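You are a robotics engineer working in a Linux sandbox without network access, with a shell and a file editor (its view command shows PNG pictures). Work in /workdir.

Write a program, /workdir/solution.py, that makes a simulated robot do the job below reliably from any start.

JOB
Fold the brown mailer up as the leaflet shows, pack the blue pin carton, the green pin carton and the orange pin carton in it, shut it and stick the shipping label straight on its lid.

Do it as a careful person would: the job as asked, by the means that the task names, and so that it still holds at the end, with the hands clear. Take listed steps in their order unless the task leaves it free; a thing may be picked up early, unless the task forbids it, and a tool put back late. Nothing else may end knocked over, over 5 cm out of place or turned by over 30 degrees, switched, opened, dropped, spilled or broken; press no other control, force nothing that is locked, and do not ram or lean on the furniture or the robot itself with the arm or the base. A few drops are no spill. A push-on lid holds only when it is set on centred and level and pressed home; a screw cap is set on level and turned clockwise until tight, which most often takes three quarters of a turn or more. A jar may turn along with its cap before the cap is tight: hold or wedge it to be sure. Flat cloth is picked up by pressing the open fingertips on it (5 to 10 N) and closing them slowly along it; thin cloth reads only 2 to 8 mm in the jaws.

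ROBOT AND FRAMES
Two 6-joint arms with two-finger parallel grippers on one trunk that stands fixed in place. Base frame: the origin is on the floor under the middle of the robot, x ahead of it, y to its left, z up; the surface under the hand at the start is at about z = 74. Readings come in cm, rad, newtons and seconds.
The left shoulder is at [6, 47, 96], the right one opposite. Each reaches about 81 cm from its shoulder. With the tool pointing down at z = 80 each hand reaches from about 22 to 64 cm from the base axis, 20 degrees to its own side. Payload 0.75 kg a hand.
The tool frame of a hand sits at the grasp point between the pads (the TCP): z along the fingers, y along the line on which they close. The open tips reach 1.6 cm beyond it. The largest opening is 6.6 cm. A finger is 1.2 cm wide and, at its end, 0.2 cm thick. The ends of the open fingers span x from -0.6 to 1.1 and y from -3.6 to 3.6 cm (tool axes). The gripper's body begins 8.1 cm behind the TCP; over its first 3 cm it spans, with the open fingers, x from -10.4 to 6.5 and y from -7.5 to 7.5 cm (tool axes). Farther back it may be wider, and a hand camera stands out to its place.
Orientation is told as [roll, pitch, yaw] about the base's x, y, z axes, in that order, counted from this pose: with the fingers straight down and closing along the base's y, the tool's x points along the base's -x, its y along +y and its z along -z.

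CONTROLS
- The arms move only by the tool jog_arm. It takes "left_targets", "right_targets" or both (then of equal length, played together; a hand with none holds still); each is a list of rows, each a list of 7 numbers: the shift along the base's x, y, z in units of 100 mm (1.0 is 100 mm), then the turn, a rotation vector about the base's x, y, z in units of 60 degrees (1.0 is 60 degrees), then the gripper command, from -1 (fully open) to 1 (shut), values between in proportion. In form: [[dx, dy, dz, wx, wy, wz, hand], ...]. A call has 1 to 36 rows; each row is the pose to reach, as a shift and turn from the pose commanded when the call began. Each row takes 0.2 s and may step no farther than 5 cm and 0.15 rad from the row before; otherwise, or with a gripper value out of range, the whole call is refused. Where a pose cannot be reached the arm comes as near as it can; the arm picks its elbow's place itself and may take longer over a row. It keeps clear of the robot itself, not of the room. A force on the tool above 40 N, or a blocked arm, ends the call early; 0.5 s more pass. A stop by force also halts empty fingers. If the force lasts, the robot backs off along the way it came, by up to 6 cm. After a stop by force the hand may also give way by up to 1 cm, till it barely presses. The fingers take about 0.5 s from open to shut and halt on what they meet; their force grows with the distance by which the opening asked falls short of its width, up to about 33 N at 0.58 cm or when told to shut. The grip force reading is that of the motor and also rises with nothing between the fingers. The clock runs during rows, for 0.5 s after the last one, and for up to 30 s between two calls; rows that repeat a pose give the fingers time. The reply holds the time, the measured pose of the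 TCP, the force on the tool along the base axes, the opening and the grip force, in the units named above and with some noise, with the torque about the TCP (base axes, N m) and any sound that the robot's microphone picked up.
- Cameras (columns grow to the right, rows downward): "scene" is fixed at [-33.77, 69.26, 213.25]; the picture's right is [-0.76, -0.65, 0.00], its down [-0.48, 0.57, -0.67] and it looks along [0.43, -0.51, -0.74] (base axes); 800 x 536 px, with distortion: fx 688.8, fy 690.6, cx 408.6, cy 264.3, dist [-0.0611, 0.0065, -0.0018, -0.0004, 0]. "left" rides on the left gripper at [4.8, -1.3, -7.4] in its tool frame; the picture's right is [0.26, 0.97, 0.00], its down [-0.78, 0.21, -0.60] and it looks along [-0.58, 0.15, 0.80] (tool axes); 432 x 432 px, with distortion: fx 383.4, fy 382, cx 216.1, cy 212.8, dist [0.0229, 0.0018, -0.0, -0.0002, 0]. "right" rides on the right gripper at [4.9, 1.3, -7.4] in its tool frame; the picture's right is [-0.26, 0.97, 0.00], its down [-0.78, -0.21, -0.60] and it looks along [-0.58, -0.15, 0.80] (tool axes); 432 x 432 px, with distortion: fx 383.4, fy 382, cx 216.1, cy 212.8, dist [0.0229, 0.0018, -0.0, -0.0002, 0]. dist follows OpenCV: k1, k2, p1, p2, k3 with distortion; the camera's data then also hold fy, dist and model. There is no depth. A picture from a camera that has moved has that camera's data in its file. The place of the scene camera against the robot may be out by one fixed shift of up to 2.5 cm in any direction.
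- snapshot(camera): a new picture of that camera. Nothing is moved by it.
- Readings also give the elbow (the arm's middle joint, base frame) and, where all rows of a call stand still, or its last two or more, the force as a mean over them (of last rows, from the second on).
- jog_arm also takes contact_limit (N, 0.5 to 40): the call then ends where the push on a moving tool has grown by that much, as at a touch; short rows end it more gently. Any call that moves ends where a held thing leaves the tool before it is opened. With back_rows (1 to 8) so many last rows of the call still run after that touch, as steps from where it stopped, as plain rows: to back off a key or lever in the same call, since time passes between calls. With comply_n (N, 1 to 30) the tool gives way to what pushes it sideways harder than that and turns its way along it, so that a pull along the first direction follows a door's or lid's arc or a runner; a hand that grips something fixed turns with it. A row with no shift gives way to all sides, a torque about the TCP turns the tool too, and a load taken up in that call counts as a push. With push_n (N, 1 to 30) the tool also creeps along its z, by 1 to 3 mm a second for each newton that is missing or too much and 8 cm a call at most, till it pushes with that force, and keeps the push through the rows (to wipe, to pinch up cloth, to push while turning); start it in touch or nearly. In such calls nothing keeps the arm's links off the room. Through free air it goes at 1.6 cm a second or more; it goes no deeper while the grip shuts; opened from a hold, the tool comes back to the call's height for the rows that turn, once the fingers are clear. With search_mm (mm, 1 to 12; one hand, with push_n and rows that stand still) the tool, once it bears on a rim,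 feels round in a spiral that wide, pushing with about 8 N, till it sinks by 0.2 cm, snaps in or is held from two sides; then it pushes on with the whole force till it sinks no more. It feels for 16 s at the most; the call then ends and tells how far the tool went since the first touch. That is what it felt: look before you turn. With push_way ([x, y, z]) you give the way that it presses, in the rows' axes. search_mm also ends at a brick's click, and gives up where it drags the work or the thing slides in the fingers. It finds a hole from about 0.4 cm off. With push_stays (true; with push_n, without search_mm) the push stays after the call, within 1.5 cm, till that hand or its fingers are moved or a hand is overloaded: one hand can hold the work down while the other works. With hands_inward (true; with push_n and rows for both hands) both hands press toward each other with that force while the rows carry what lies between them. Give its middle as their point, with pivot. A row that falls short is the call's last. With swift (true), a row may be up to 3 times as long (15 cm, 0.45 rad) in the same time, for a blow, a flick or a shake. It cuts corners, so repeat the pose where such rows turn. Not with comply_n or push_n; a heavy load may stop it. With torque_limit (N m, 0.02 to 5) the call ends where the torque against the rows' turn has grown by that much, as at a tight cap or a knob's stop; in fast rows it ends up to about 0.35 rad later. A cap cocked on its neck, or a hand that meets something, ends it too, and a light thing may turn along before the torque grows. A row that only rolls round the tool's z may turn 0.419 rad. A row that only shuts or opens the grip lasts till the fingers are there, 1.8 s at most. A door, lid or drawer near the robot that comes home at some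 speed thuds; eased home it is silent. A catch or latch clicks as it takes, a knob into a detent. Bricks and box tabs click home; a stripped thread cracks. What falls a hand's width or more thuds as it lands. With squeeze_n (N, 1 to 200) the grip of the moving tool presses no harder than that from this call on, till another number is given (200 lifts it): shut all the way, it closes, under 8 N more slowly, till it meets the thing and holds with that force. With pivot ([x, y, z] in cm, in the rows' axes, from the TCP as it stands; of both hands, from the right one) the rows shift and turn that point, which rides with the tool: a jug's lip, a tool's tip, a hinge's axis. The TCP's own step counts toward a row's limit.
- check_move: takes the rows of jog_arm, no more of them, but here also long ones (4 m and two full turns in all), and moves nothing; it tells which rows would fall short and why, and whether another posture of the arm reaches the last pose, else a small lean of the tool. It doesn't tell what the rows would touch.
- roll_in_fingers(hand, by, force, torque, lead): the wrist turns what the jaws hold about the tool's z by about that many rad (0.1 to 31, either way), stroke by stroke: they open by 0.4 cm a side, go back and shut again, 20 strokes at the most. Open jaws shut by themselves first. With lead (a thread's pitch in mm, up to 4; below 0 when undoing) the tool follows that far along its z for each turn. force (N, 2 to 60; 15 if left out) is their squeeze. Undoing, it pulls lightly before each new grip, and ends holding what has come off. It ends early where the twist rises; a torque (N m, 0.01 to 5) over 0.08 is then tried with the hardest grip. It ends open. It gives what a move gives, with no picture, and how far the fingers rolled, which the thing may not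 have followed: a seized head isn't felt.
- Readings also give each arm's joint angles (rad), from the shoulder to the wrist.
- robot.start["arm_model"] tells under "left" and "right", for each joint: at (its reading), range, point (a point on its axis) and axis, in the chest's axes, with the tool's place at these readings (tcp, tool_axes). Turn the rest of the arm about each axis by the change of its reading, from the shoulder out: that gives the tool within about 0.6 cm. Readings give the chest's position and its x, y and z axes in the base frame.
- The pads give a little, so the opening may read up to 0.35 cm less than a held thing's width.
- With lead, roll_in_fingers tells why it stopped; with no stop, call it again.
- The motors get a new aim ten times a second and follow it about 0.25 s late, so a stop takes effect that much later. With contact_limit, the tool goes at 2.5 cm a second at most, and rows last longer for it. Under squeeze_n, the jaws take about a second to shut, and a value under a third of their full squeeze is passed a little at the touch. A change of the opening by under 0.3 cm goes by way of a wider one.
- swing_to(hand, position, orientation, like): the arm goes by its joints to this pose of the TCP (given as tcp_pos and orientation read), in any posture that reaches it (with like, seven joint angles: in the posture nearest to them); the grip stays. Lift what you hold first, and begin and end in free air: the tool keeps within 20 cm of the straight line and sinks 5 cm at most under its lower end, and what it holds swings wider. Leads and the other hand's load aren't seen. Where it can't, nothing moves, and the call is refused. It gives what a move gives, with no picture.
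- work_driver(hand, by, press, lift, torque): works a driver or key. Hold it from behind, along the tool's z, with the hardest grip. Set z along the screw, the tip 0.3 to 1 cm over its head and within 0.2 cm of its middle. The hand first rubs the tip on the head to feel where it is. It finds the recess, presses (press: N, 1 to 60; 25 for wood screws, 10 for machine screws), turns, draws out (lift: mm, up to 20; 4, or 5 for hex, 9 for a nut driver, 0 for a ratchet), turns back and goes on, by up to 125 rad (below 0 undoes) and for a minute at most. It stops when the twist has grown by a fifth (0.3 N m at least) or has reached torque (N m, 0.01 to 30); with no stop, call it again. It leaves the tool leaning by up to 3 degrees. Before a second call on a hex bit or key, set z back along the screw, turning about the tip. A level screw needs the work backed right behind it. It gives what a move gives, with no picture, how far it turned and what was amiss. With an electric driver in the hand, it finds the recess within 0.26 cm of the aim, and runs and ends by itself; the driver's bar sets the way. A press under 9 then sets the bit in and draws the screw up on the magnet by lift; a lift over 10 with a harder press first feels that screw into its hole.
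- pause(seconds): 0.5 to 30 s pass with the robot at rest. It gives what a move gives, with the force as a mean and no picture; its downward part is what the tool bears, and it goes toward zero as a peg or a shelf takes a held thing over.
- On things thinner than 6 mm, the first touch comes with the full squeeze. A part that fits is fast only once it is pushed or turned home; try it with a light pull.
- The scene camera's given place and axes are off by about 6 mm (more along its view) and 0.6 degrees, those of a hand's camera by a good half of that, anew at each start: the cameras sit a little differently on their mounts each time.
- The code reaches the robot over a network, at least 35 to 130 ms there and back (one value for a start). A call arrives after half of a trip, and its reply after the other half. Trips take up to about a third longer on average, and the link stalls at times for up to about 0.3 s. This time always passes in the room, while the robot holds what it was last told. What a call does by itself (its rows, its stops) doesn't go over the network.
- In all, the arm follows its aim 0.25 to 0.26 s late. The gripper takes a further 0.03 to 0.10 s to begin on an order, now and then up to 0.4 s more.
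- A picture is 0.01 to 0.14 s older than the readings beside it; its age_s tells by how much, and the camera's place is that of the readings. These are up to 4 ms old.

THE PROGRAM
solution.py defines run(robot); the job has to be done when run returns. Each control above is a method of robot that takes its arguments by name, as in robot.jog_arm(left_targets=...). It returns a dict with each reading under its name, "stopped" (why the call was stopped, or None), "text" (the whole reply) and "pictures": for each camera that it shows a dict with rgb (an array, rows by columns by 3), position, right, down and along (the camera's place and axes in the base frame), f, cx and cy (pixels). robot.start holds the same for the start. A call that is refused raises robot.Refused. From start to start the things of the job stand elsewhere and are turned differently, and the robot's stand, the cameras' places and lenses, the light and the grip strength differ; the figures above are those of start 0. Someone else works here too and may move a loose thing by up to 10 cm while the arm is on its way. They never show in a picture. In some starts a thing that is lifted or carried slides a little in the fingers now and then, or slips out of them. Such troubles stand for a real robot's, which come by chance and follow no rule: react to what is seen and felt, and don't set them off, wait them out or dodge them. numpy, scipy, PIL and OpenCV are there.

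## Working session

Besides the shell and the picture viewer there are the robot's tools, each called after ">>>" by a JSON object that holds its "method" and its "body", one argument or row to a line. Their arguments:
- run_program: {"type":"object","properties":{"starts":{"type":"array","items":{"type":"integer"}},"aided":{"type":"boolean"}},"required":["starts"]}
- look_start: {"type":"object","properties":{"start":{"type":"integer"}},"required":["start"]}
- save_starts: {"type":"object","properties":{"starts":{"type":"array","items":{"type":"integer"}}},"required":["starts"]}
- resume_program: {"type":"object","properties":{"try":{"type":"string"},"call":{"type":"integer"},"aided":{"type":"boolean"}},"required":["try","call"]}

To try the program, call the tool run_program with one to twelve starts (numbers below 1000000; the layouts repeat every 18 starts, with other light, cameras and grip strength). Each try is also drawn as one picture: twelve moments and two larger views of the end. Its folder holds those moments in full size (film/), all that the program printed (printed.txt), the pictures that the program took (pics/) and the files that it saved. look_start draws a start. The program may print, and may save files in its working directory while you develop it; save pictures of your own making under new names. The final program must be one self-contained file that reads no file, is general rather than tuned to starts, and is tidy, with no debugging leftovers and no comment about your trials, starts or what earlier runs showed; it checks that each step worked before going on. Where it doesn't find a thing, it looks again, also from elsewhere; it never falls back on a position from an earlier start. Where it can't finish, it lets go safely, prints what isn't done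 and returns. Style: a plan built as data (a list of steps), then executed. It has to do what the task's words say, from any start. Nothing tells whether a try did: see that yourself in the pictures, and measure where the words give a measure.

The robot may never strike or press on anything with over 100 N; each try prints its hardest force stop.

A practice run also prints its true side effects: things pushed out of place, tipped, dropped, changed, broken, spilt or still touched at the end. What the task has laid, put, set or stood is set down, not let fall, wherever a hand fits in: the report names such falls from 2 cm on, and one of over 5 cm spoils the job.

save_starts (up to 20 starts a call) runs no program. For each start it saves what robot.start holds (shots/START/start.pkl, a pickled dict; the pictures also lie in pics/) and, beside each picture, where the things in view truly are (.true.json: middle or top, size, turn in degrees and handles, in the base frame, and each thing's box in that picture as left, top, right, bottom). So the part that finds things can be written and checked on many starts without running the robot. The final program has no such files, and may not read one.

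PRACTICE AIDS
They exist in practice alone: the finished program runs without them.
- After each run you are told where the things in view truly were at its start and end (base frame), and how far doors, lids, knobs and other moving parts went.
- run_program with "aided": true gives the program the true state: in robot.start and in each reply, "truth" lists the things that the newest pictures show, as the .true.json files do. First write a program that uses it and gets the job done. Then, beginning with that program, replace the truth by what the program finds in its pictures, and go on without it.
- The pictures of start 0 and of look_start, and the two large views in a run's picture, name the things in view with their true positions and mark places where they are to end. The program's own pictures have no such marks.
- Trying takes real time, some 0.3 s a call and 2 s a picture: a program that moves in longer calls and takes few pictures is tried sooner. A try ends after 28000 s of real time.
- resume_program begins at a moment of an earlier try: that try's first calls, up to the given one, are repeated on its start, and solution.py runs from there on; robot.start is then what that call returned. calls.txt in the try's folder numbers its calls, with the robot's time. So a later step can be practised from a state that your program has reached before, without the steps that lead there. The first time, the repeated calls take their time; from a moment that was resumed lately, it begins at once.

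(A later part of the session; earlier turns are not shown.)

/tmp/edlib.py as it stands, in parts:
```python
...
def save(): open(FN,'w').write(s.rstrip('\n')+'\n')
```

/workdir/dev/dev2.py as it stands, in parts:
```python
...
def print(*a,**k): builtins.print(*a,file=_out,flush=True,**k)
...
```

View /workdir/runs/109_start95/film.png

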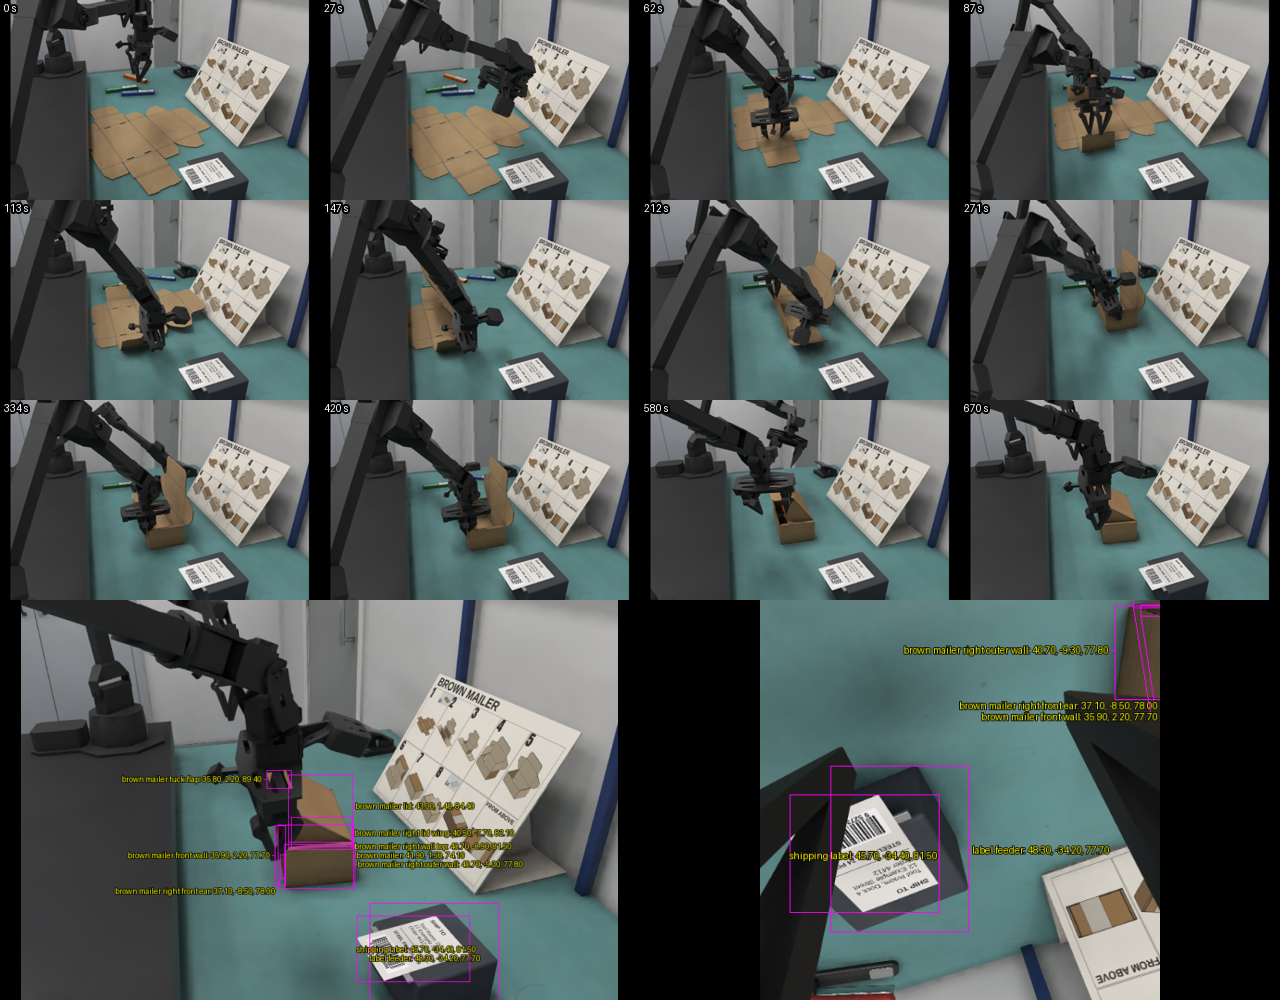

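```bash
cd /workdir; sed -n 20,142p dev/job.py; echo ......; sed -n 728,842p dev/job.py; echo ......; sed -n 929,1025p dev/job.py
```

```text
class Job:
    """The robot and what is known of the things: the mailer's pose and creases, the cartons' poses and the label's."""

    def __init__(self, robot):
        self.robot, self.arms = robot, Arms(robot)
        self.cameras = {h: Camera(h, robot.start) for h in HANDS}
        self.tray, self.folds, self.lane, self.holder, self.attempt = None, {}, 0.0, None, 0
        self.cartons, self.packed, self.label, self.table = {}, [], None, None
        self.last_look = None

    def aimed(self, point, R, spot=TIP):
        return self.tray @ tip(point, R, spot)

    def toward(self, vector):
        return self.tray[:3, :3] @ vector

    def on_panel(self, name, folds):
        return self.tray @ panel_frames({**self.folds, **folds})[name]

    def view(self, hand, eye, target, down):
        z = unit(np.subtract(target, eye))
        x = unit(np.cross([cos(down), sin(down), 0], z))
        return mirror(hand, pose(eye, np.c_[x, np.cross(z, x), z]) @ inv(self.cameras['left'].mount))

    def snapshot(self, hand):
        reply = self.robot.snapshot(camera=hand)
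        self.arms.listen(reply)
        return Picture(self.cameras[hand], reply['pictures'][hand])

    def photograph(self, **views):
        self.arms.go(free=True, hold=1, **{h: way(T, ZERO, 6.6) for h, T in views.items()})
        return [self.snapshot(h) for h in views]

    def sight(self, hand, eye, target, down):
        """A view of the mailer, moved toward the hand's shoulder as far as the arm needs it."""
        for back in range(0, 21, 4):
            T = self.tray @ self.view(hand, np.add(eye, back * rz(-np.radians(SIDE[hand] * heading(self.tray))) @ [-0.6, 0.8, 0]), target, down)
            if roomy(hand, T):
                break
        return T

    def look(self, hands, sight='tray', expected=None):
        """Finds the mailer anew with these hands' cameras; expected gives the creases that have just been worked."""
        expected, pictures = expected or {}, []
        self.last_look = sight, expected
        for view, tolerance in zip(SIGHTS[sight], (0.06, 0.085)):
            pictures += self.photograph(**{h: self.sight(h, *view) for h in hands})
            if self.locate(pictures, expected, tolerance):
                return
        found = search_mailer(pictures, {**self.folds, **expected}, self.tray[:3, 3], 13, heading(self.tray) + np.arange(-36, 37, 4))
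        if not self.locate(pictures, expected, 0.14, found):
            raise Trouble('the mailer does not look as it should')

    def locate(self, pictures, expected, tolerance, *elsewhere):
        hoped, fits = {**self.folds, **expected}, []
        loose = {name: 10 if name in expected else 5 if abs(hoped.get(name, 0)) > 5 else 1.5 for name in NAMES}
        for tray in (self.tray, *elsewhere):
            fits += [fit_mailer(pictures, tray, hoped, loose)]
            if fits[-1].flaw > 0.02:
                fits += [fit_mailer(pictures, tray, hoped, {name: 2 * doubt for name, doubt in loose.items()}, (56, 44, 32, 24, 16, 10, 6, 4, 3))]
                fits += [fit_mailer(pictures, tray, {**hoped, name: self.folds.get(name, 0)}, loose) for name in expected]
                fits += [fit_mailer(pictures, tray, self.folds, loose)] if len(expected) > 1 else []
        fit = best_fit(fits)
        if fit.matched < 30 or fit.flaw > tolerance + 0.12 * (fit.share > 0.8 and fit.matched > 250):
            return False
        self.tray, self.folds = level(*fit.tray[:2, 3], TABLE, heading(fit.tray)), fit.folds
        return True

    def require(self, crease, low, high=180):
        if not low <= self.folds[crease] <= high:
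            raise Trouble(f'the {crease} crease stands at {self.folds[crease]:.0f} degrees')

    def has_card(self, hand):
        return 0.1 < self.arms.opening(hand) < 0.7

    def require_card(self, *hands):
        for hand in hands:
            if not self.has_card(hand):
                raise Trouble(f'the {hand} hand has missed the card')


def blend(x, table):
    return [np.interp(x, list(table), column) for column in zip(*table.values())]


def aside(hand):
    return pose([30, SIDE[hand] * 25, 95], slant(110, 10, 0, SIDE[hand]))


def touch_down(job, width, **poses):
    """Lowers the hands onto what lies at about these poses; gives by how much higher each has felt it."""
    arms, heights = job.arms, {}
    arms.go(free=True, **{h: way(shifted(T, 5 * UP), ZERO, width) for h, T in poses.items()})
    arms.go(step=2, **{h: shifted(T, 0.8 * UP) for h, T in poses.items()})
    arms.settle(*poses, within=0.2)
    for _ in range(8):
        arms.go(**{h: shifted(arms.aim[h], -0.25 * UP) for h in poses if h not in heights})
        heights.update({h: (arms.at(h) - T)[2, 3] + (arms.force(h)[2] - 5) / 100 for h, T in poses.items() if h not in heights and arms.force(h)[2] > 5.5})
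        if len(heights) == len(poses):
            return heights
    raise Trouble('nothing was felt under the hand')


def press(job, force, width, **poses):
    heights = touch_down(job, width, **poses)
    job.arms.go(**{h: way(shifted(T, heights[h] * UP), -force * UP) for h, T in poses.items()})


def lift_off(job, *hands, rise=8.0):
    job.arms.go(**{h: [way(None, ZERO), shifted(job.arms.aim[h], rise * UP)] for h in hands})


def bear_down(job, hand, force):
    arms = job.arms
    arms.go(step=0.4, **{hand: way(shifted(arms.aim[hand], -0.5 * UP), -8 * UP)})
    arms.go(**{hand: way(arms.at(hand), -force * UP)})
    if abs(force - arms.force(hand)[2]) > 4:
        arms.go(**{hand: way(None, -np.clip(2 * force - arms.force(hand)[2], 5, 33) * UP)})


# ---- Finding things and making room ----

......
def fold_tuck(job):
    """Takes the tuck flap, starts the lid's crease with it and then folds it over."""
    arms = job.arms

    def grip(lid, a, back=0.0):
        R = tool([-cos(65), -sin(65), 0], UP)
        return job.on_panel('tuck', {'lid': lid, 'tuck': a}) @ pose(np.array([28.2, 8.0, 0.15]) - back * R[:, 2], R)
    job.look(['left'], 'lid')
    lid, tuck = job.folds['lid'], job.folds['tuck']
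    arms.go(free=True, left=[way(shifted(grip(lid, tuck, 7), [-4, 4, 0]), ZERO, 5.0), grip(lid, tuck, 7)])
    arms.go(step=2, hold=2, left=[grip(lid, tuck), way(None, None, 1.5), way(None, None, 0.0)])
    job.require_card('left')
    arms.go(step=1.5, hold=2, left=[way(grip(b, 0), -5 * UP) for b in (15, 30, 45)])
    arms.go(step=2, left=[grip(b, 0) for b in (25, 5, -8)])
    arms.go(step=1.5, left=[way(grip(-3, a), ZERO) for a in range(20, 121, 20)])
    arms.go(step=2, left=[grip(-3, 95), grip(-3, 72), way(None, None, 4.0), way(), grip(0, 68, 7)])
    job.look(HANDS, 'lid', {'tuck': 54, 'lid': 5})
    job.require('tuck', 35)


def start_wings(job):
    """Pinches both wings of the lid and starts their creases."""
    arms = job.arms

    def grip(hand, a, back=0.0, by=ZERO):
        R = tool([-sin(68), -cos(68), 0], -UP)
        T = job.on_panel(hand + ' wing', {hand + ' wing': a}) @ mirror(hand, pose(np.array([18.8, 14.5, 0.15]) - back * R[:, 2], R))
        return shifted(T, job.toward(np.multiply(by, [1, SIDE[hand], 1])))
    now = {h: job.folds[h + ' wing'] for h in HANDS}
    arms.go(free=True, **{h: [way(grip(h, now[h], 6, [0, 8, 2]), ZERO, 5.0), grip(h, now[h], 1, [0, 5, 1])] for h in HANDS})
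    arms.go(step=2, hold=2, **{h: [grip(h, now[h]), way(None, None, 1.5), way(None, None, 0.0)] for h in HANDS})
    job.require_card(*HANDS)
    arms.go(step=1.5, **{h: [grip(h, a) for a in (20, 40, 60, 70)] for h in HANDS})
    arms.go(step=2, **{h: [grip(h, 40), way(None, None, 4.5), way(), grip(h, 35, 1, [-2, 5, 1])] for h in HANDS})
    job.look(HANDS, 'lid', {h + ' wing': 33 for h in HANDS})
    for hand in HANDS:
        job.require(hand + ' wing', 12)


def fold_wings(job):
    """Squeezes the wings flat on the lid, so that they spring back to a right angle, and tips the lid forward with them."""
    arms = job.arms
    now, sweep = job.folds['lid'], ((30, 2, 5.2), (55, 1.3, 5.4), (75, 1, 5.2), (92, 0.7, 5), (110, 0.4, 4.7), (125, 0.3, 4.1), (140, 0.2, 3.3))

    def vee(hand, a, lid, clear=0.0, off=0.15, r=3.3):
        steep, askew = blend(a + lid, {30: (33, 14), 110: (21, 13), 160: (19, 22)})
        steep, askew = blend(a, {110: (steep, askew), 165: (25, 3)})
        R = tool([-sin(steep), -cos(askew) * cos(steep), sin(askew) * cos(steep)], [0, sin(askew), cos(askew)])
        point = np.array([20, 9.7 + r * cos(a) + off * sin(a), 0.15 + r * sin(a) - off * cos(a)])
        width = np.clip((point[2] + clear) / R[2, 1], 0, 6.6)
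        return way(job.on_panel('lid', {'lid': lid}) @ mirror(hand, tip(point, R, TIP + [0, width / 2, 0])), None, width)
    arms.go(free=True, **{h: vee(h, -15, now, 3, 0.5, 9) for h in HANDS})
    arms.go(step=1.5, **{h: [vee(h, -5, now, 3, 0.8, 5.2)] + [vee(h, a, now, clear, r=r) for a, clear, r in sweep] for h in HANDS})
    arms.go(step=1.2, **{h: vee(h, 165, now) for h in HANDS})
    arms.go(**{h: way(None, None, 0.2) for h in HANDS})
    arms.pause(1)
    caught = all(arms.opening(h) > 0.42 and gap(arms.at(h), arms.aim[h])[0] < 2.5 for h in HANDS)
    arms.go(step=1.5, **{h: [vee(h, 140, now, 0.2), vee(h, 112, now, 0.2)] for h in HANDS})
    if not caught:
        arms.go(step=1.5, **{h: [vee(h, 80, now, 2.0, 3), vee(h, 60, now, 2.0, 7)] for h in HANDS})
        raise Trouble('the wings have not folded over')
    arms.go(step=1.2, hold=2, **{h: [vee(h, 112, lid) for lid in (12, 25, 38, 56)] for h in HANDS})
    arms.go(step=1.5, **{h: [vee(h, 95, 40, 1.0), vee(h, 80, 30, 2.0, 3), vee(h, 60, 24, 2.0, 7)] for h in HANDS})
    job.look(HANDS, 'lid', {'lid': 22, **{h + ' wing': 94 for h in HANDS}})
    for hand in HANDS:
        job.require(hand + ' wing', 85)


def held_tuck(job, lid):
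    """The angles of the lid and the tuck flap in the left hand, as the right hand sees them; those hoped for if they are not plain."""
    picture, loose = job.snapshot('right'), {name: 10 if name in ('lid', 'tuck') else 2 for name in NAMES}
    guesses = [{**job.folds, 'lid': lid + 4 * lag, 'tuck': 116 - 14 * lag} for lag in range(3)]
    fit = best_fit([fit_mailer([picture], job.tray, folds, loose) for folds in guesses])
    folds = fit.folds if fit.share > 0.55 and fit.flaw < 0.15 else guesses[0]
    return folds['lid'], folds['tuck']


def shut_lid(job):
    """With one fingertip on the lid and one on the tuck flap, steers the flap in behind the front wall and presses the lid home."""
    arms = job.arms
    now = job.folds['lid']

    def spot(name, lid, tuck, u, off):
        return apply(panel_frames({**job.folds, 'lid': lid, 'tuck': tuck})[name], [u, 3.0, -off])

    def vee(lid, tuck, off=0.0, r=3.8, tighter=0.0):
        A, B = spot('lid', lid, tuck, 20.4, off), spot('tuck', lid, tuck, 23.88 + r, off)
        y = unit(A - B)
        z = turn(-y * np.radians(np.interp(lid + tuck, (100, 180), (38, 0)))) @ np.cross(-y, V)
        return way(job.aimed((A + B) / 2, tool(z * -np.sign(z[2]), y)), None, min(np.linalg.norm(B - A) - tighter, 6.6))

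    def on_lid(lid, off=0.0, force=0.0):
        return way(job.aimed(spot('lid', lid, 0, 22.3, off), ry(-np.radians(12)) @ rz(np.pi / 2) @ DOWN, TIP + [0, 0.5, 0]), -force * UP, 1.0)
    if now < 72:
        arms.go(free=True, left=way(shifted(vee(now, 64, 0.8)[0], [0, 4, 6]), ZERO, 6.6), right=job.sight('right', *SIGHTS['lid'][0]))
        arms.go(step=1.5, left=vee(now, 64, 0.8))
        arms.settle('left', within=0.35)
        arms.go(step=1.5, hold=1, left=[vee(35, 70), vee(37, 90), vee(39, 122)])
        tighter = np.clip(0.06 * (112 - held_tuck(job, 40)[1]), 0, 0.9)
        arms.go(step=1, left=[vee(lid, tuck, tighter=tighter) for lid, tuck in ((40, 122), (52, 122), (63, 120))])
        if sum(held_tuck(job, 61)) < 158:
            arms.go(step=1.5, left=[vee(50, 110), vee(42, 90), vee(32, 64, 0.8)])
            raise Trouble('the tuck flap has missed the tray')
        arms.go(step=1, left=[vee(68, 105, r=2.0), vee(73, 98, 0.2, 0.2)])
    else:
        arms.go(free=True, left=on_lid(78, 6), right=aside('right'))
    arms.go(step=0.6, hold=2, left=[on_lid(78), on_lid(90, force=5), on_lid(92, force=16)])
    arms.go(step=1, left=[on_lid(90), on_lid(90, 7)])
    job.look(HANDS, 'box', {'lid': 90, 'tuck': 90})
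    job.require('lid', 85)


# ---- Labelling ----

def label_grip(label, azimuth=75, elevation=25, back=0.0):
......
def side_steps(hand):
    return [Step(f'fold the {hand} back ear', fold_ear, (hand, 'back')),
            Step(f'fold the {hand} front ear', fold_ear, (hand, 'front')),
            Step(f'raise the {hand} wall', raise_side, (hand,)),
            Step('square the front and back walls', square_walls, (hand,)),
            Step(f'roll the {hand} wall over the ears', roll_side, (hand,), 1),
            Step(f'flatten the {hand} wall\'s top', flatten_top, (hand,), 2),
            Step(f'lock the {hand} wall', lock_side, (hand,), 3)]


PLAN = [Step('find the things', survey),
        Step('make room for folding', make_room),
        Step('slide the blank into place', place_blank),
        Step('start the side flaps', squeeze_flaps, back=1, tries=8),
        Step('start the back wall', start_back),
        Step('fold the back wall up', crease_back),
        Step('fold the front wall up', take_front),
        Step('place the mailer for the right wall', shift_tray, (42, None, 25)),
        *side_steps('right'),
        Step('place the mailer for a change of hands', shift_tray, (38, 0, 0)),
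        Step('let go of the front wall', release_wall),
        Step('take the front wall', take_wall, ('right',)),
        Step('place the mailer for the left wall', shift_tray, (42, -2, 25)),
        *side_steps('left'),
        Step('place the mailer for packing', shift_tray, (37.5, 2.5, 0)),
        Step('let go of the front wall', release_wall),
        Step('pack the first carton', pack_carton),
        Step('pack the second carton', pack_carton),
        Step('pack the third carton', pack_carton),
        Step('fold the tuck flap', fold_tuck),
        Step('start the wings', start_wings),
        Step('fold the wings in', fold_wings, tries=6),
        Step('shut the lid', shut_lid),
        Step('lay the label on the lid', bring_label),
        Step('stick the label down', stick_label, tries=2)]


def recover(job):
    """Backs the hands off from what they were doing; one that holds the mailer stays."""
    arms = job.arms
    free = [h for h in HANDS if h != job.holder]
    arms.options = {'squeeze_n': 200}
    arms.go(hold=1, **{h: way(arms.at(h), ZERO, min(arms.opening(h) + 2.5, 6.6)) for h in free})
    arms.go(**{h: shifted(arms.aim[h], 6 * UP - 5 * arms.aim[h][:3, 2]) for h in free})


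def look_again(job):
    if job.last_look:
        job.look([h for h in HANDS if h != job.holder], *job.last_look)


def stand_clear(job):
    job.arms.go(free=True, **{h: way(aside(h), ZERO, 6.6) for h in HANDS})


def attempt(job, action, *args):
    try:
        action(job, *args)
        return True
    except (Trouble, job.robot.Refused) as trouble:
        print(f'{action.__name__.replace("_", " ")}: {trouble}')
        return False


def carry_out(job, plan):
    """Runs the steps in their order and tries again those that fail; gives those that are not done."""
    index, failures = 0, Counter()
    while index < len(plan):
        step, job.attempt = plan[index], failures[index]
        if attempt(job, step.action, *step.args):
            index += 1
            continue
        failures[index] += 1
        if failures[index] == step.tries:
            break
        attempt(job, recover)
        attempt(job, look_again)
        index -= step.back
    return plan[index:]


def run(robot):
    job = Job(robot)
    undone = carry_out(job, PLAN)
    if undone:
        job.holder = None
        attempt(job, recover)
    attempt(job, stand_clear)
    print('Not done: ' + '; '.join(step.aim for step in undone) if undone else 'The mailer is folded, packed, shut and labelled.')
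```

```bash
cd /workdir; python3 -c "
from PIL import Image, ImageDraw
import glob
fs=[f for f in sorted(glob.glob('runs/109_start95/pics/*.png')) if int(f.split('/')[-1][:3])>=293]
print(fs)
fs=fs[:20]
W=380
im=Image.new('RGB',(W*5,W*4))
for i,f in enumerate(fs):
    p=Image.open(f).convert('RGB').resize((W,W)); ImageDraw.Draw(p).text((4,4),f.split('/')[-1],fill=(255,255,0)); im.paste(p,((i%5)*W,(i//5)*W))
im.save('/tmp/m95.png')
"; sed -n 285,318p runs/109_start95/calls.txt | tr '\n' ';'; ls dev; cat dev/mk2.py
```

```text
['runs/109_start95/pics/293_left.png', 'runs/109_start95/pics/298_left.png', 'runs/109_start95/pics/301_left.png', 'runs/109_start95/pics/303_left.png', 'runs/109_start95/pics/311_left.png', 'runs/109_start95/pics/313_left.png', 'runs/109_start95/pics/315_left.png', 'runs/109_start95/pics/317_left.png', 'runs/109_start95/pics/326_left.png', 'runs/109_start95/pics/328_left.png', 'runs/109_start95/pics/330_left.png', 'runs/109_start95/pics/332_left.png', 'runs/109_start95/pics/340_left.png', 'runs/109_start95/pics/342_left.png', 'runs/109_start95/pics/351_left.png', 'runs/109_start95/pics/352_right.png', 'runs/109_start95/pics/358_left.png', 'runs/109_start95/pics/359_right.png', 'runs/109_start95/pics/370_left.png', 'runs/109_start95/pics/371_right.png', 'runs/109_start95/pics/375_right.png', 'runs/109_start95/pics/378_right.png', 'runs/109_start95/pics/383_left.png', 'runs/109_start95/pics/384_right.png', 'runs/109_start95/pics/390_right.png', 'runs/109_start95/pics/392_right.png', 'runs/109_start95/pics/397_left.png', 'runs/109_start95/pics/398_right.png', 'runs/109_start95/pics/402_left.png', 'runs/109_start95/pics/403_right.png', 'runs/109_start95/pics/409_right.png', 'runs/109_start95/pics/411_right.png', 'runs/109_start95/pics/416_left.png', 'runs/109_start95/pics/417_right.png',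 'runs/109_start95/pics/421_left.png', 'runs/109_start95/pics/422_right.png', 'runs/109_start95/pics/428_right.png', 'runs/109_start95/pics/430_right.png', 'runs/109_start95/pics/435_left.png', 'runs/109_start95/pics/436_right.png']
285 482.4 s jog_arm;286 482.5 s snapshot;287 484.6 s jog_arm;288 484.6 s snapshot;289 486.5 s jog_arm;290 486.6 s snapshot;291 487.6 s jog_arm;292 490.1 s jog_arm;293 494.5 s jog_arm;294 496.1 s jog_arm;295 498.7 s jog_arm;296 499.9 s jog_arm;297 500.0 s snapshot;298 501.2 s jog_arm;299 501.3 s snapshot;300 505.5 s jog_arm;301 508.4 s jog_arm;302 511.2 s jog_arm;303 513.4 s jog_arm;304 518.1 s jog_arm;305 521.7 s jog_arm;306 524.6 s jog_arm;307 524.7 s snapshot;308 524.8 s snapshot;309 527.1 s jog_arm;310 529.9 s jog_arm;311 532.8 s jog_arm;312 536.0 s jog_arm;313 537.2 s jog_arm;314 537.3 s snapshot;315 537.4 s snapshot;316 541.9 s jog_arm;317 545.2 s jog_arm;318 546.9 s jog_arm;a.txt
arms.py
arms_old.py
arms_v3.py
arms_v4.py
arms_v6.py
arms_v7.py
b.txt
build.py
c1.py
cam0.py
chk.py
core0.py
core1.py
core2.py
dev2.py
devrun.py
dry.py
dry2.py
dz.py
e1.py
e2.py
e3.py
e4.py
e5.py
e6.py
e7.py
e8.py
edlib.py
extra_t2.py
extra_tuck.py
fold1.py
fold2.py
grid.py
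job.py
job_v1.py
job_v2.py
job_v3.py
job_v4.py
job_v5.py
job_v6.py
job_v7.py
kin.py
kin_v6.py
kin_v7.py
kp.py
lay.py
lay2.py
lg.py
mk.py
mk2.py
model.py
model_old.py
model_v7.py
o1.py
o2.py
o3.py
o4.py
o5.py
o6.py
o7.py
o8.py
opt.py
outline.py
p1.py
s1.py
s2.out
s2.py
sag.py
see.py
see_old.py
see_v5.py
see_v6.py
see_v7.py
sl.sh
solution_v7.py
solution_v8.py
solution_v9.py
srch.py
t1.py
t2.py
tab.py
tr.sh
v1.py
v2.py
v3.py
v4.py
v5.py
v6.py
v7.py
v8.py
vb.py
vlib.py
x1.py
x2.py
x3.py
x4.py
x4_cf.py
x4_old.py
x5.py
x6.py
x7.py
x8.py
x9.py
y1.py
# python3 mk2.py [override] [retry] [% stop] [# nsteps] [@ TRY:mark[:first] ...] [+ extra.py]
import sys,pickle,glob,re
a=sys.argv[1:]; res=[]; stop=None; extra=''; n=99
if '+' in a: i=a.index('+'); extra=open(a[i+1]).read(); a=a[:i]+a[i+2:]
if '%' in a: i=a.index('%'); stop=a[i+1]; a=a[:i]+a[i+2:]
if 'n' in a: i=a.index('n'); n=int(a[i+1]); a=a[:i]+a[i+2:]
if '@' in a:
    i=a.index('@')
    for spec in a[i+1:]:
        t,m,*first=spec.split(':'); first=(first or [m])[0]
        d=sorted(glob.glob(f'/workdir/runs/{t}')+glob.glob(f'/workdir/runs/{t}_*'))[0]; M=pickle.load(open(d+'/marks.pkl','rb'))
        st=list(pickle.loads(M[m])); snaps={int(l.split()[0].rstrip(':.')) for l in open(d+'/calls.txt') if 'snapshot' in l}
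        while st[0] in snaps: st[0]-=1
        clock=float(re.search(rf'^== {re.escape(m)} call \d+ t (\S+)',open(d+'/out.txt').read(),re.M).group(1))
        res.append((clock,pickle.dumps(tuple(st)),first)); print('try',d.split('/')[-1],'call',st[0],'t',clock)
    a=a[:i]
lib=''.join(open(f).read() for f in ['kin.py','arms.py','model.py','see.py'])
open('/workdir/solution.py','w').write(f'RESUMES={res!r}; STOP={stop!r}; NSTEPS={n}; OVERRIDE={"override" in a}; RETRY={"retry" in a}; JOB0={lib.count(chr(10))+1}\n'+lib+open('job.py').read().replace('def carry_out(job, plan):','def carry_out(job, plan, first=0):').replace('index, failures = 0,','index, failures = first,')+extra+open('dev2.py').read())
```

View /tmp/m95.png

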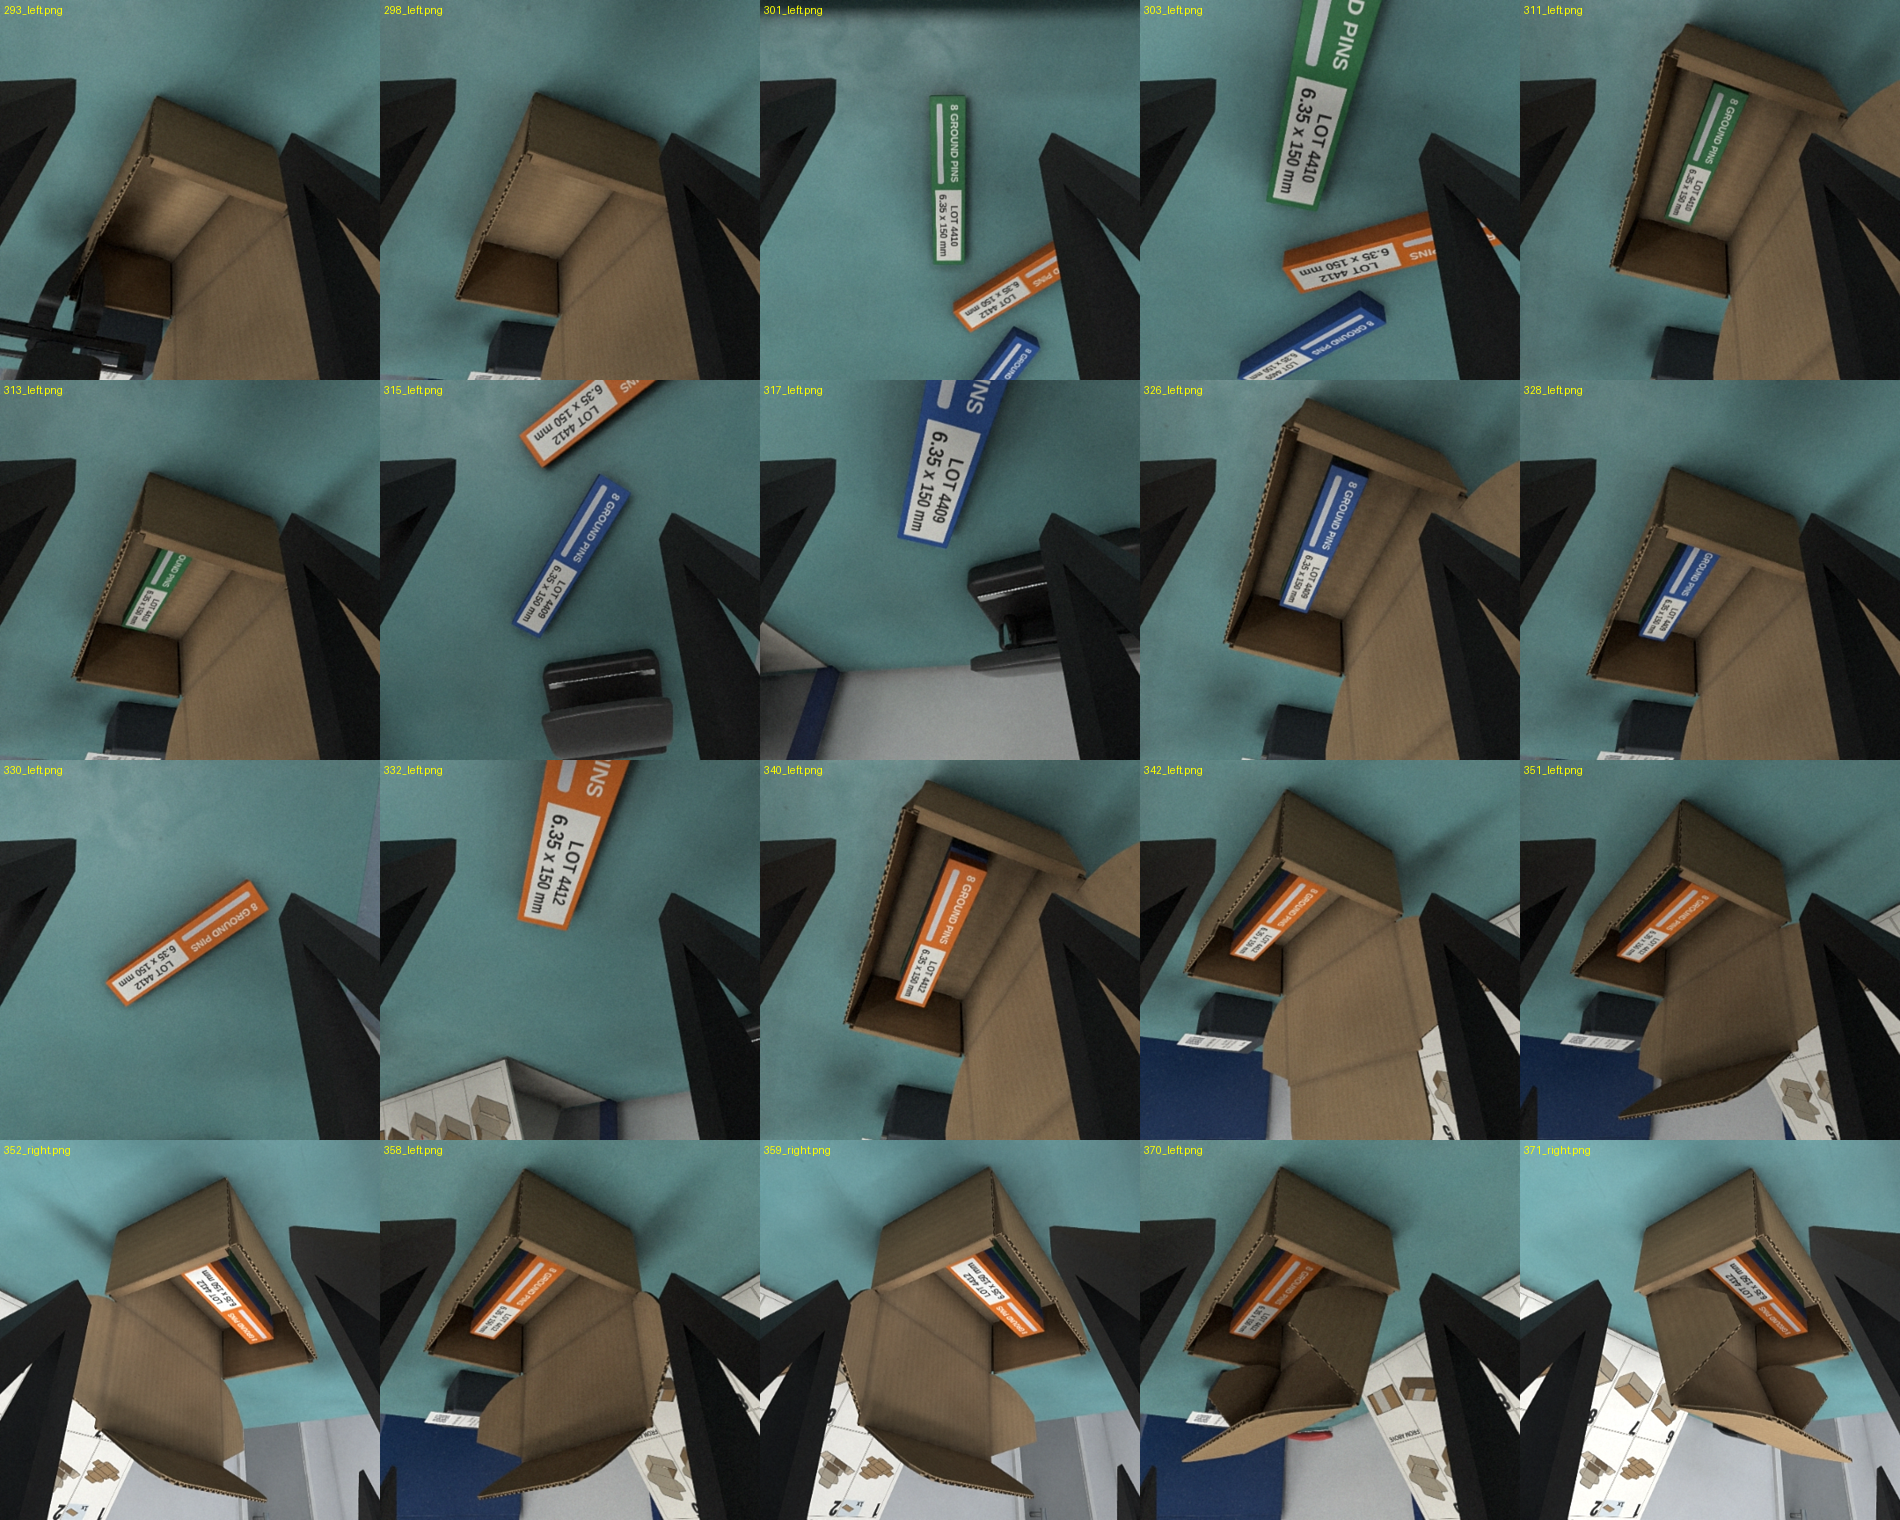

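```bash
cd /workdir; python3 -c "
from PIL import Image, ImageDraw
import glob
fs=['runs/109_start95/pics/%s.png'%n for n in '375_right 378_right 383_left 384_right 390_right 392_right 397_left 398_right'.split()]
W=432
im=Image.new('RGB',(W*4,W*2))
for i,f in enumerate(fs):
    p=Image.open(f).convert('RGB').resize((W,W)); ImageDraw.Draw(p).text((4,4),f.split('/')[-1],fill=(255,255,0)); im.paste(p,((i%4)*W,(i//4)*W))
im.save('/tmp/m95.png')
"; cat dev/extra_t2.py | head -60; echo -----; cat dev/dev2.py; echo ----; ls -t dev | head -8; cat dev/y1.py | head -50
```

```text
_tc=held_tuck
def held_tuck(job,lid):
    FITS.clear(); c=_tc(job,lid); B,f,fresh=truth_of(job.robot)
    print('TUCK',lid,'seen %.0f/%.0f'%c,'true',(f.get('lid'),f.get('tuck')),' '.join('%.0f/%.0f:%.2f,%.3f'%(x.folds['lid'],x.folds['tuck'],x.share,x.flaw) for x in FITS)); return c
_h2=held_tuck; _sl=shut_lid; DX=[-0.6,0,0.5,0]
def held_tuck(job,lid):
    c=_h2(job,lid); return (0,0) if lid>50 and job.attempt<3 else c
def shut_lid(job):
    job.tray=shifted(job.tray,[DX[job.attempt],0,0]); _sl(job)
-----


import pickle, builtins, sys, traceback
np.set_printoptions(precision=2,suppress=True,linewidth=200)
_out=open('out.txt','w')
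def print(*a,**k): builtins.print(*a,file=_out,flush=True,**k)
SHORT={'front wall':'front','back wall':'back','lid':'lid','tuck flap':'tuck'}
for _s in HANDS:
    for _n,_k in(('outer wall','outer'),('wall top','top'),('inner wall','inner'),('front ear','front ear'),('back ear','back ear'),('lid wing','wing')): SHORT[_s+' '+_n]=_s+' '+_k
ab=lambda k:k if ' ' not in k else k[0].upper()+''.join(w[0] for w in k.split()[1:])
class Tap:
    def __init__(s,robot): s.r=robot; s.start=robot.start; s.Refused=robot.Refused; s.n=0; s.truth={t['name']:t for t in robot.start.get('truth',[])}; s.fresh=set()
    def __getattr__(s,n):
        def f(**k):
            r=getattr(s.r,n)(**k); s.n+=1; s.truth.update({t['name']:t for t in r.get('truth',[])}); s.fresh={t['name'] for t in r.get('truth',[])}
            extra=[l for l in r['text'].split('\n') if l.strip() and not l.startswith(('left_','right_','chest','clock','left joints','right joints','stops so'))]
            if extra and n!='snapshot': print('   !',s.n,extra)
            return r
        return f
def truth_of(R):
    t=R.truth; m=t.get('brown mailer')
    if m is None: return None,{},set()
    return level(m['centre'][0],m['centre'][1],74.0,(m['yaw']+270)%360-180),{k:t['brown mailer '+n]['now'] for n,k in SHORT.items() if 'brown mailer '+n in t},{k for n,k in SHORT.items() if 'brown mailer '+n in R.fresh}
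_go=Arms.go
def go(s,**k):
    fr=sys._getframe(1); name=fr.f_code.co_name
    try: _go(s,**k)
    finally:
        if name not in('photograph','settle'):
            R=s.robot; o=f' .[{R.n}] {name}:{fr.f_lineno-JOB0}'
            for h in HANDS:
                if h in k or s.push[h].any(): o+=f' {h[0]}: e{(s.at(h)[:3,3]-s.aim[h][:3,3]).round(1)} F{s.force(h).round(0)} w{s.opening(h)}'
            B,f,fresh=truth_of(R)
            if B is not None: o+=f" | {B[:2,3]} y{heading(B):.0f} t{R.truth['brown mailer']['tilt']:.0f} "+' '.join(f"{ab(k)}{'=' if k in fresh else '~'}{v:.0f}" for k,v in f.items() if abs(v)>1.5)
            print(o)
Arms.go=go
LOOKS=[]; _locate=Job.locate; _fit=fit_mailer; FITS=[]
def fit_mailer(*a,**k): FITS.append(_fit(*a,**k)); return FITS[-1]
def locate(job,pictures,expected,*more):
    prior=(job.tray,dict(job.folds)); FITS.clear(); ok=_locate(job,pictures,expected,*more); B,f,fresh=truth_of(job.robot); fit=max(FITS,key=lambda f:f.share-2*f.flaw)
    LOOKS.append(dict(step=job.step,call=job.robot.n,pics=[(p.camera.hand,p.rgb,p.q) for p in pictures],prior=prior,expected=expected,true=(B,f,fresh),ok=ok,fit=tuple(fit._replace(folds=dict(fit.folds)))))
    o=f'LOOK {len(LOOKS)-1} [{job.robot.n}] {"".join(p.camera.hand[0] for p in pictures)} ok={ok} flaw={fit.flaw:.3f} m={fit.matched} sh={fit.share:.2f}'
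    if B is None: print(o,fit.tray[:2,3],f'y{heading(fit.tray):.1f}',' '.join(f'{ab(k)}={v:.0f}' for k,v in fit.folds.items() if abs(v)>4)); return ok
    e=fit.tray[:2,3]-B[:2,3]; ey=heading(fit.tray)-heading(B); ef={k:fit.folds[k]-f[k] for k in fresh}
    print(o,f'e{e} y{ey:.1f}',' '.join(f'{ab(k)}={f[k]:.0f}{v:+.0f}' for k,v in sorted(ef.items()) if abs(v)>4 or k in('front','back')))
    if OVERRIDE:
        if not ok or np.linalg.norm(e)>1.2 or abs(ey)>3: job.tray=B; job.folds={**prior[1],**expected,**{k:f[k] for k in fresh}}; print('   OVERRIDE pose'); ok=True
        for k,v in ef.items():
            if abs(job.folds[k]-f[k])>(3 if k=='front' else 8): job.folds[k]=f[k]; print('   OVERRIDE',k)
    return ok
Job.locate=locate
_fb=find_block; BLOCKS=[]
def find_block(pictures,name,size,middle,span,*m):
    T=_fb(pictures,name,size,middle,span,*m); t=TAP.truth.get('shipping label' if name=='label' else name+' pin carton')
    BLOCKS.append(dict(call=TAP.n,pics=[(p.camera.hand,p.rgb,p.q) for p in pictures],args=(name,size,middle,span),T=T,true=t))
    print('BLOCK',len(BLOCKS)-1,name,None if T is None else (T[:2,3],round(heading(T))),t and (t['centre'],(t['yaw']+90*(name=='label')+90)%180-90,t['tilt'])); return T
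_fit_block=fit_block
def fit_block(pictures,name,size,T,*r):
    o=_fit_block(pictures,name,size,T,*r); t=TAP.truth.get(name+' pin carton')
    if r: BLOCKS.append(dict(call=TAP.n,pics=[(p.camera.hand,p.rgb,p.q) for p in pictures],args=(name,size,T),T=o[0],true=t)); print('HOVER',len(BLOCKS)-1,name,T[:2,3],o[0][:2,3],round(heading(o[0])),np.round(o[1:],2),t and (t['centre'],(t['yaw']+90)%180-90))
    return o
_sample=sample
def sample(*a):
    o=_sample(*a)
    if sys._getframe(1).f_code.co_name=='in_tray': print('BLOCK in tray',round(float(o.mean()),3))
    return o
def run(robot):
    global TAP
    RESUME=min(RESUMES,key=lambda r:abs(r[0]-robot.start['clock'])) if RESUMES and robot.start['clock']>1 else None
    if RESUME: Camera.__init__=lambda *a:None
    tap=TAP=Tap(robot); job=Job(tap); a=job.arms; marks={}
    if RESUME:
        tap.n,da,dj,dc,tr=pickle.loads(RESUME[1]); a.__dict__.update(da); job.__dict__.update(dj); tap.truth={**tr,**tap.truth}
        for h in HANDS: job.cameras[h].__dict__.update(dc[h])
    def cams(): return {h:{**c.__dict__,'lens':{k:v for k,v in c.lens.items() if k!='rgb'},'open_view':np.asarray(c.open_view).astype(bool)} for h,c in job.cameras.items()}
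    def mark(n):
        marks[n]=pickle.dumps((tap.n,{k:v for k,v in a.__dict__.items() if k not in('robot','reply','raw','q')},{k:v for k,v in job.__dict__.items() if k not in('arms','robot','cameras')},cams(),tap.truth))
        print('==',n,'call',tap.n,'t',a.reply['clock']); job.step=n
    class Halt(BaseException): pass
    names=['_'.join([p.action.__name__]+[str(x).replace(' ','') for x in p.args]) for p in PLAN]
    names=[n+('' if n not in names[:i] else str(names[:i].count(n)+1)) for i,n in enumerate(names)]
    def wrap(n,p):
        def f(job,*a):
            mark(n+'+'*sum(k.rstrip('+')==n for k in marks))
            if n==STOP: raise Halt
            try: globals()[p.action.__name__](job,*a)
            except (Trouble,robot.Refused) as e:
                if RETRY or p.action.__name__ in('make_room','pack_carton'): raise
                print('FAIL',e); mark('fail'); raise Halt
            if n=='survey': print('lane',job.lane,{h:np.degrees(a_.offset[h]).round(1) for h in HANDS})
        f.__name__=p.action.__name__; return p._replace(action=f)
    a_=a; first=names.index(RESUME[2].rstrip('+')) if RESUME else 0
    try:
        undone=carry_out(job,[wrap(n,p) for n,p in zip(names,PLAN)][:first+NSTEPS],first)
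        if undone: print('GAVE UP'); mark('fail'); job.holder=None; attempt(job,recover)
        else: mark('end')
        if undone or first+NSTEPS>=len(PLAN): attempt(job,stand_clear)
    except Halt: pass
    except Exception:
        print('CRASH',traceback.format_exc()[-600:]); mark('fail')
    finally: pickle.dump(marks,open('marks.pkl','wb')); pickle.dump((cams(),LOOKS,BLOCKS),open('looks.pkl','wb'))
----
solution_v9.py
job.py
see.py
solution_v8.py
extra_t2.py
extra_tuck.py
model_v7.py
kin_v7.py

def trial(job, lean, down, load, rate=1.0, top=12):
    arms, slip = job.arms, {h: np.zeros(3) for h in HANDS}
    def finger(hand, a, out=0.0, up=0.0):
        return shifted(flap_edge(job, hand, a, 0.5, lean, out, up), slip[hand])
    def note_slip(axis, out):
        for h in HANDS:
            slip[h] += axis * ((arms.at(h) - finger(h, 0, out))[:3, 3] @ axis)
    G=lambda **k:_go(arms,**k)
    G(free=True, **{h: way(finger(h, 0, 0.9, 1.5), ZERO, 6.6) for h in HANDS})
    G(step=0.4, **{h: [finger(h,0,0.9,0.4),way(finger(h, 0, 0.9), -4 * UP)] for h in HANDS})
    note_slip(UP, 0.9)
    G(step=0.3, **{h: [way(None, -down*UP), way(finger(h, 0), thrust(job, h, 0, load) - down * UP)] for h in HANDS})
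    note_slip(job.toward(V), 0); F={h:arms.force(h).round(0) for h in HANDS}
    G(step=rate, **{h: [way(finger(h, a), thrust(job, h, a, load) + UP) for a in (0.01,top)] for h in HANDS})
    B,f,_=truth_of(job.robot)
    print('TRIAL',lean,down,load,rate,[[round(f[h+' '+k]) for k in('outer','top','inner')] for h in HANDS],F,[s.round(1) for s in slip.values()],[(arms.at(h)-arms.aim[h])[:3,3].round(1) for h in HANDS])
    G(step=1,**{h:way(finger(h,top-4,2.0),ZERO) for h in HANDS})
    B,f,_=truth_of(job.robot); job.tray=B@E0
def lift_edges(job):
    global E0
    job.look(HANDS,'blank'); E0=inv(truth_of(job.robot)[0])@job.tray
    for lean in (8,16,25,35):
        for down,load in ((1.5,5),(1.5,12),(7,7),(7,14)):
            try: trial(job,lean,down,load,0.4,9)
            except Trouble as t: print(t); recover(job)
PLAN[3]=(lift_edges,)
```

View /tmp/m95.png

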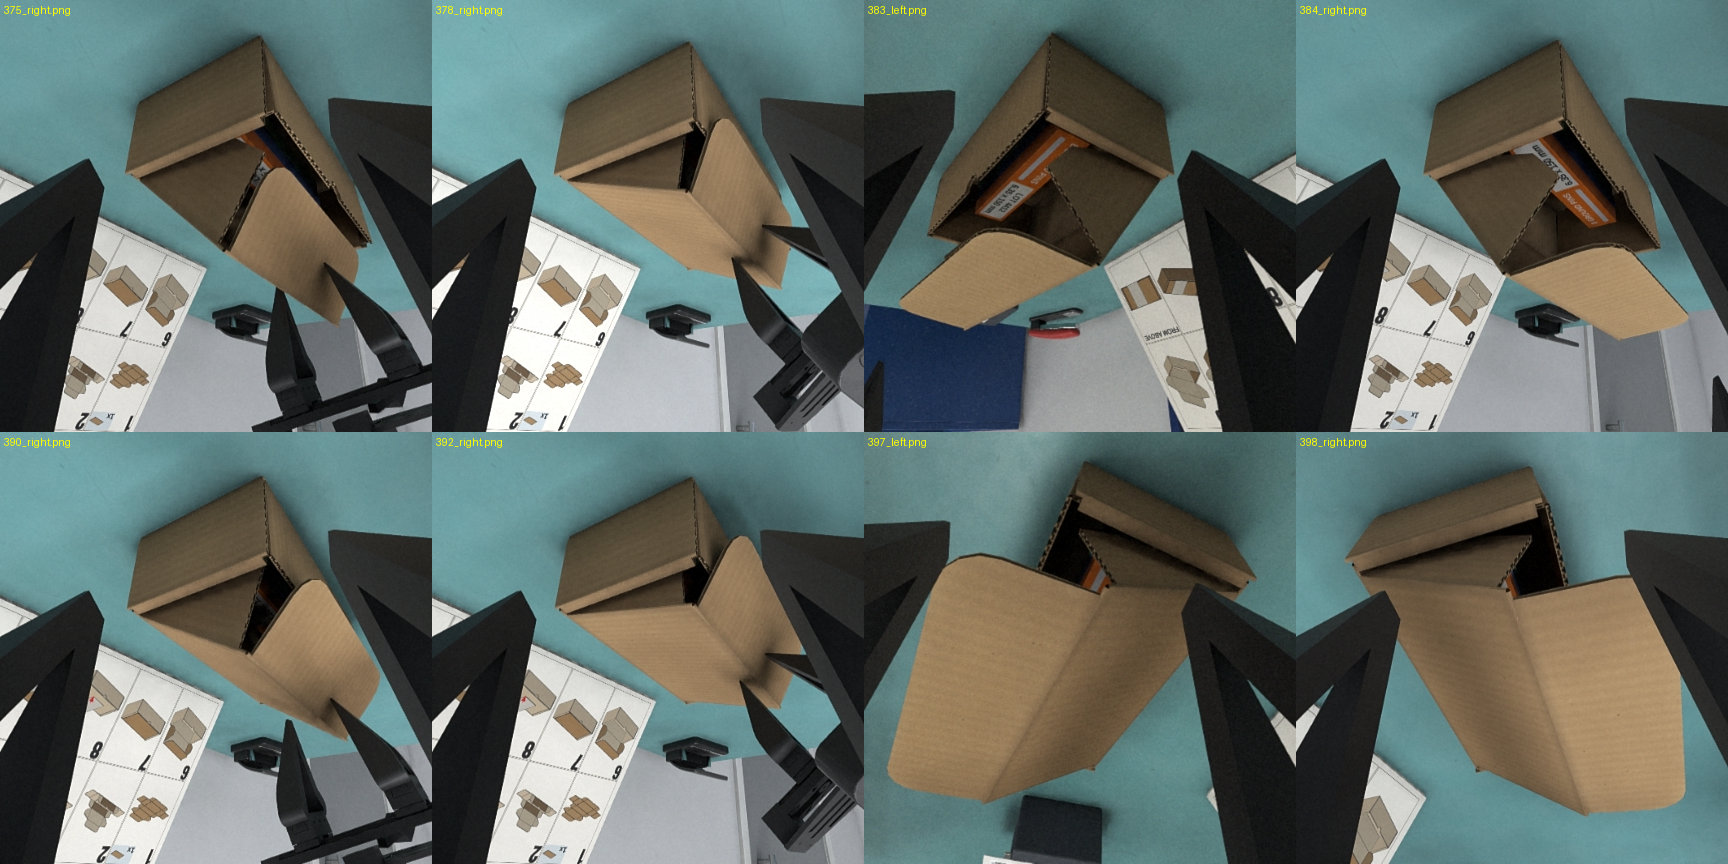

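```bash
cd /workdir/dev; cat extra_tuck.py; grep -l "== shut_lid" ../runs/*/out.txt | sort -V | tail -12; nproc; sed -i 's/^    finally: pickle.dump(marks,open(.marks.pkl.,.wb.)); pickle.dump((cams(),LOOKS,BLOCKS),open(.looks.pkl.,.wb.))$/&\n    raise RuntimeError("practice build, not the program")/' dev2.py; tail -3 dev2.py; head -5 extra_t2.py > extra_t3.py; python3 mk2.py retry % bring_label + extra_t3.py
```

```text
_tc=held_tuck
def held_tuck(job,lid):
    FITS.clear(); c=_tc(job,lid); B,f,fresh=truth_of(job.robot)
    print('TUCK',lid,'seen %.0f/%.0f'%c,'true',(f.get('lid'),f.get('tuck')),' '.join('%.0f/%.0f:%.2f,%.3f'%(x.folds['lid'],x.folds['tuck'],x.share,x.flaw) for x in FITS)); return c
../runs/095_start54/out.txt
../runs/095_start55/out.txt
../runs/095_start56/out.txt
../runs/095_start58/out.txt
../runs/095_start59/out.txt
../runs/096_start42/out.txt
../runs/097_start43/out.txt
../runs/100_start69/out.txt
../runs/102_start69/out.txt
../runs/103_start69/out.txt
../runs/104_start69/out.txt
../runs/900_fake/out.txt
2
        print('CRASH',traceback.format_exc()[-600:]); mark('fail')
    finally: pickle.dump(marks,open('marks.pkl','wb')); pickle.dump((cams(),LOOKS,BLOCKS),open('looks.pkl','wb'))
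    raise RuntimeError("practice build, not the program")
```

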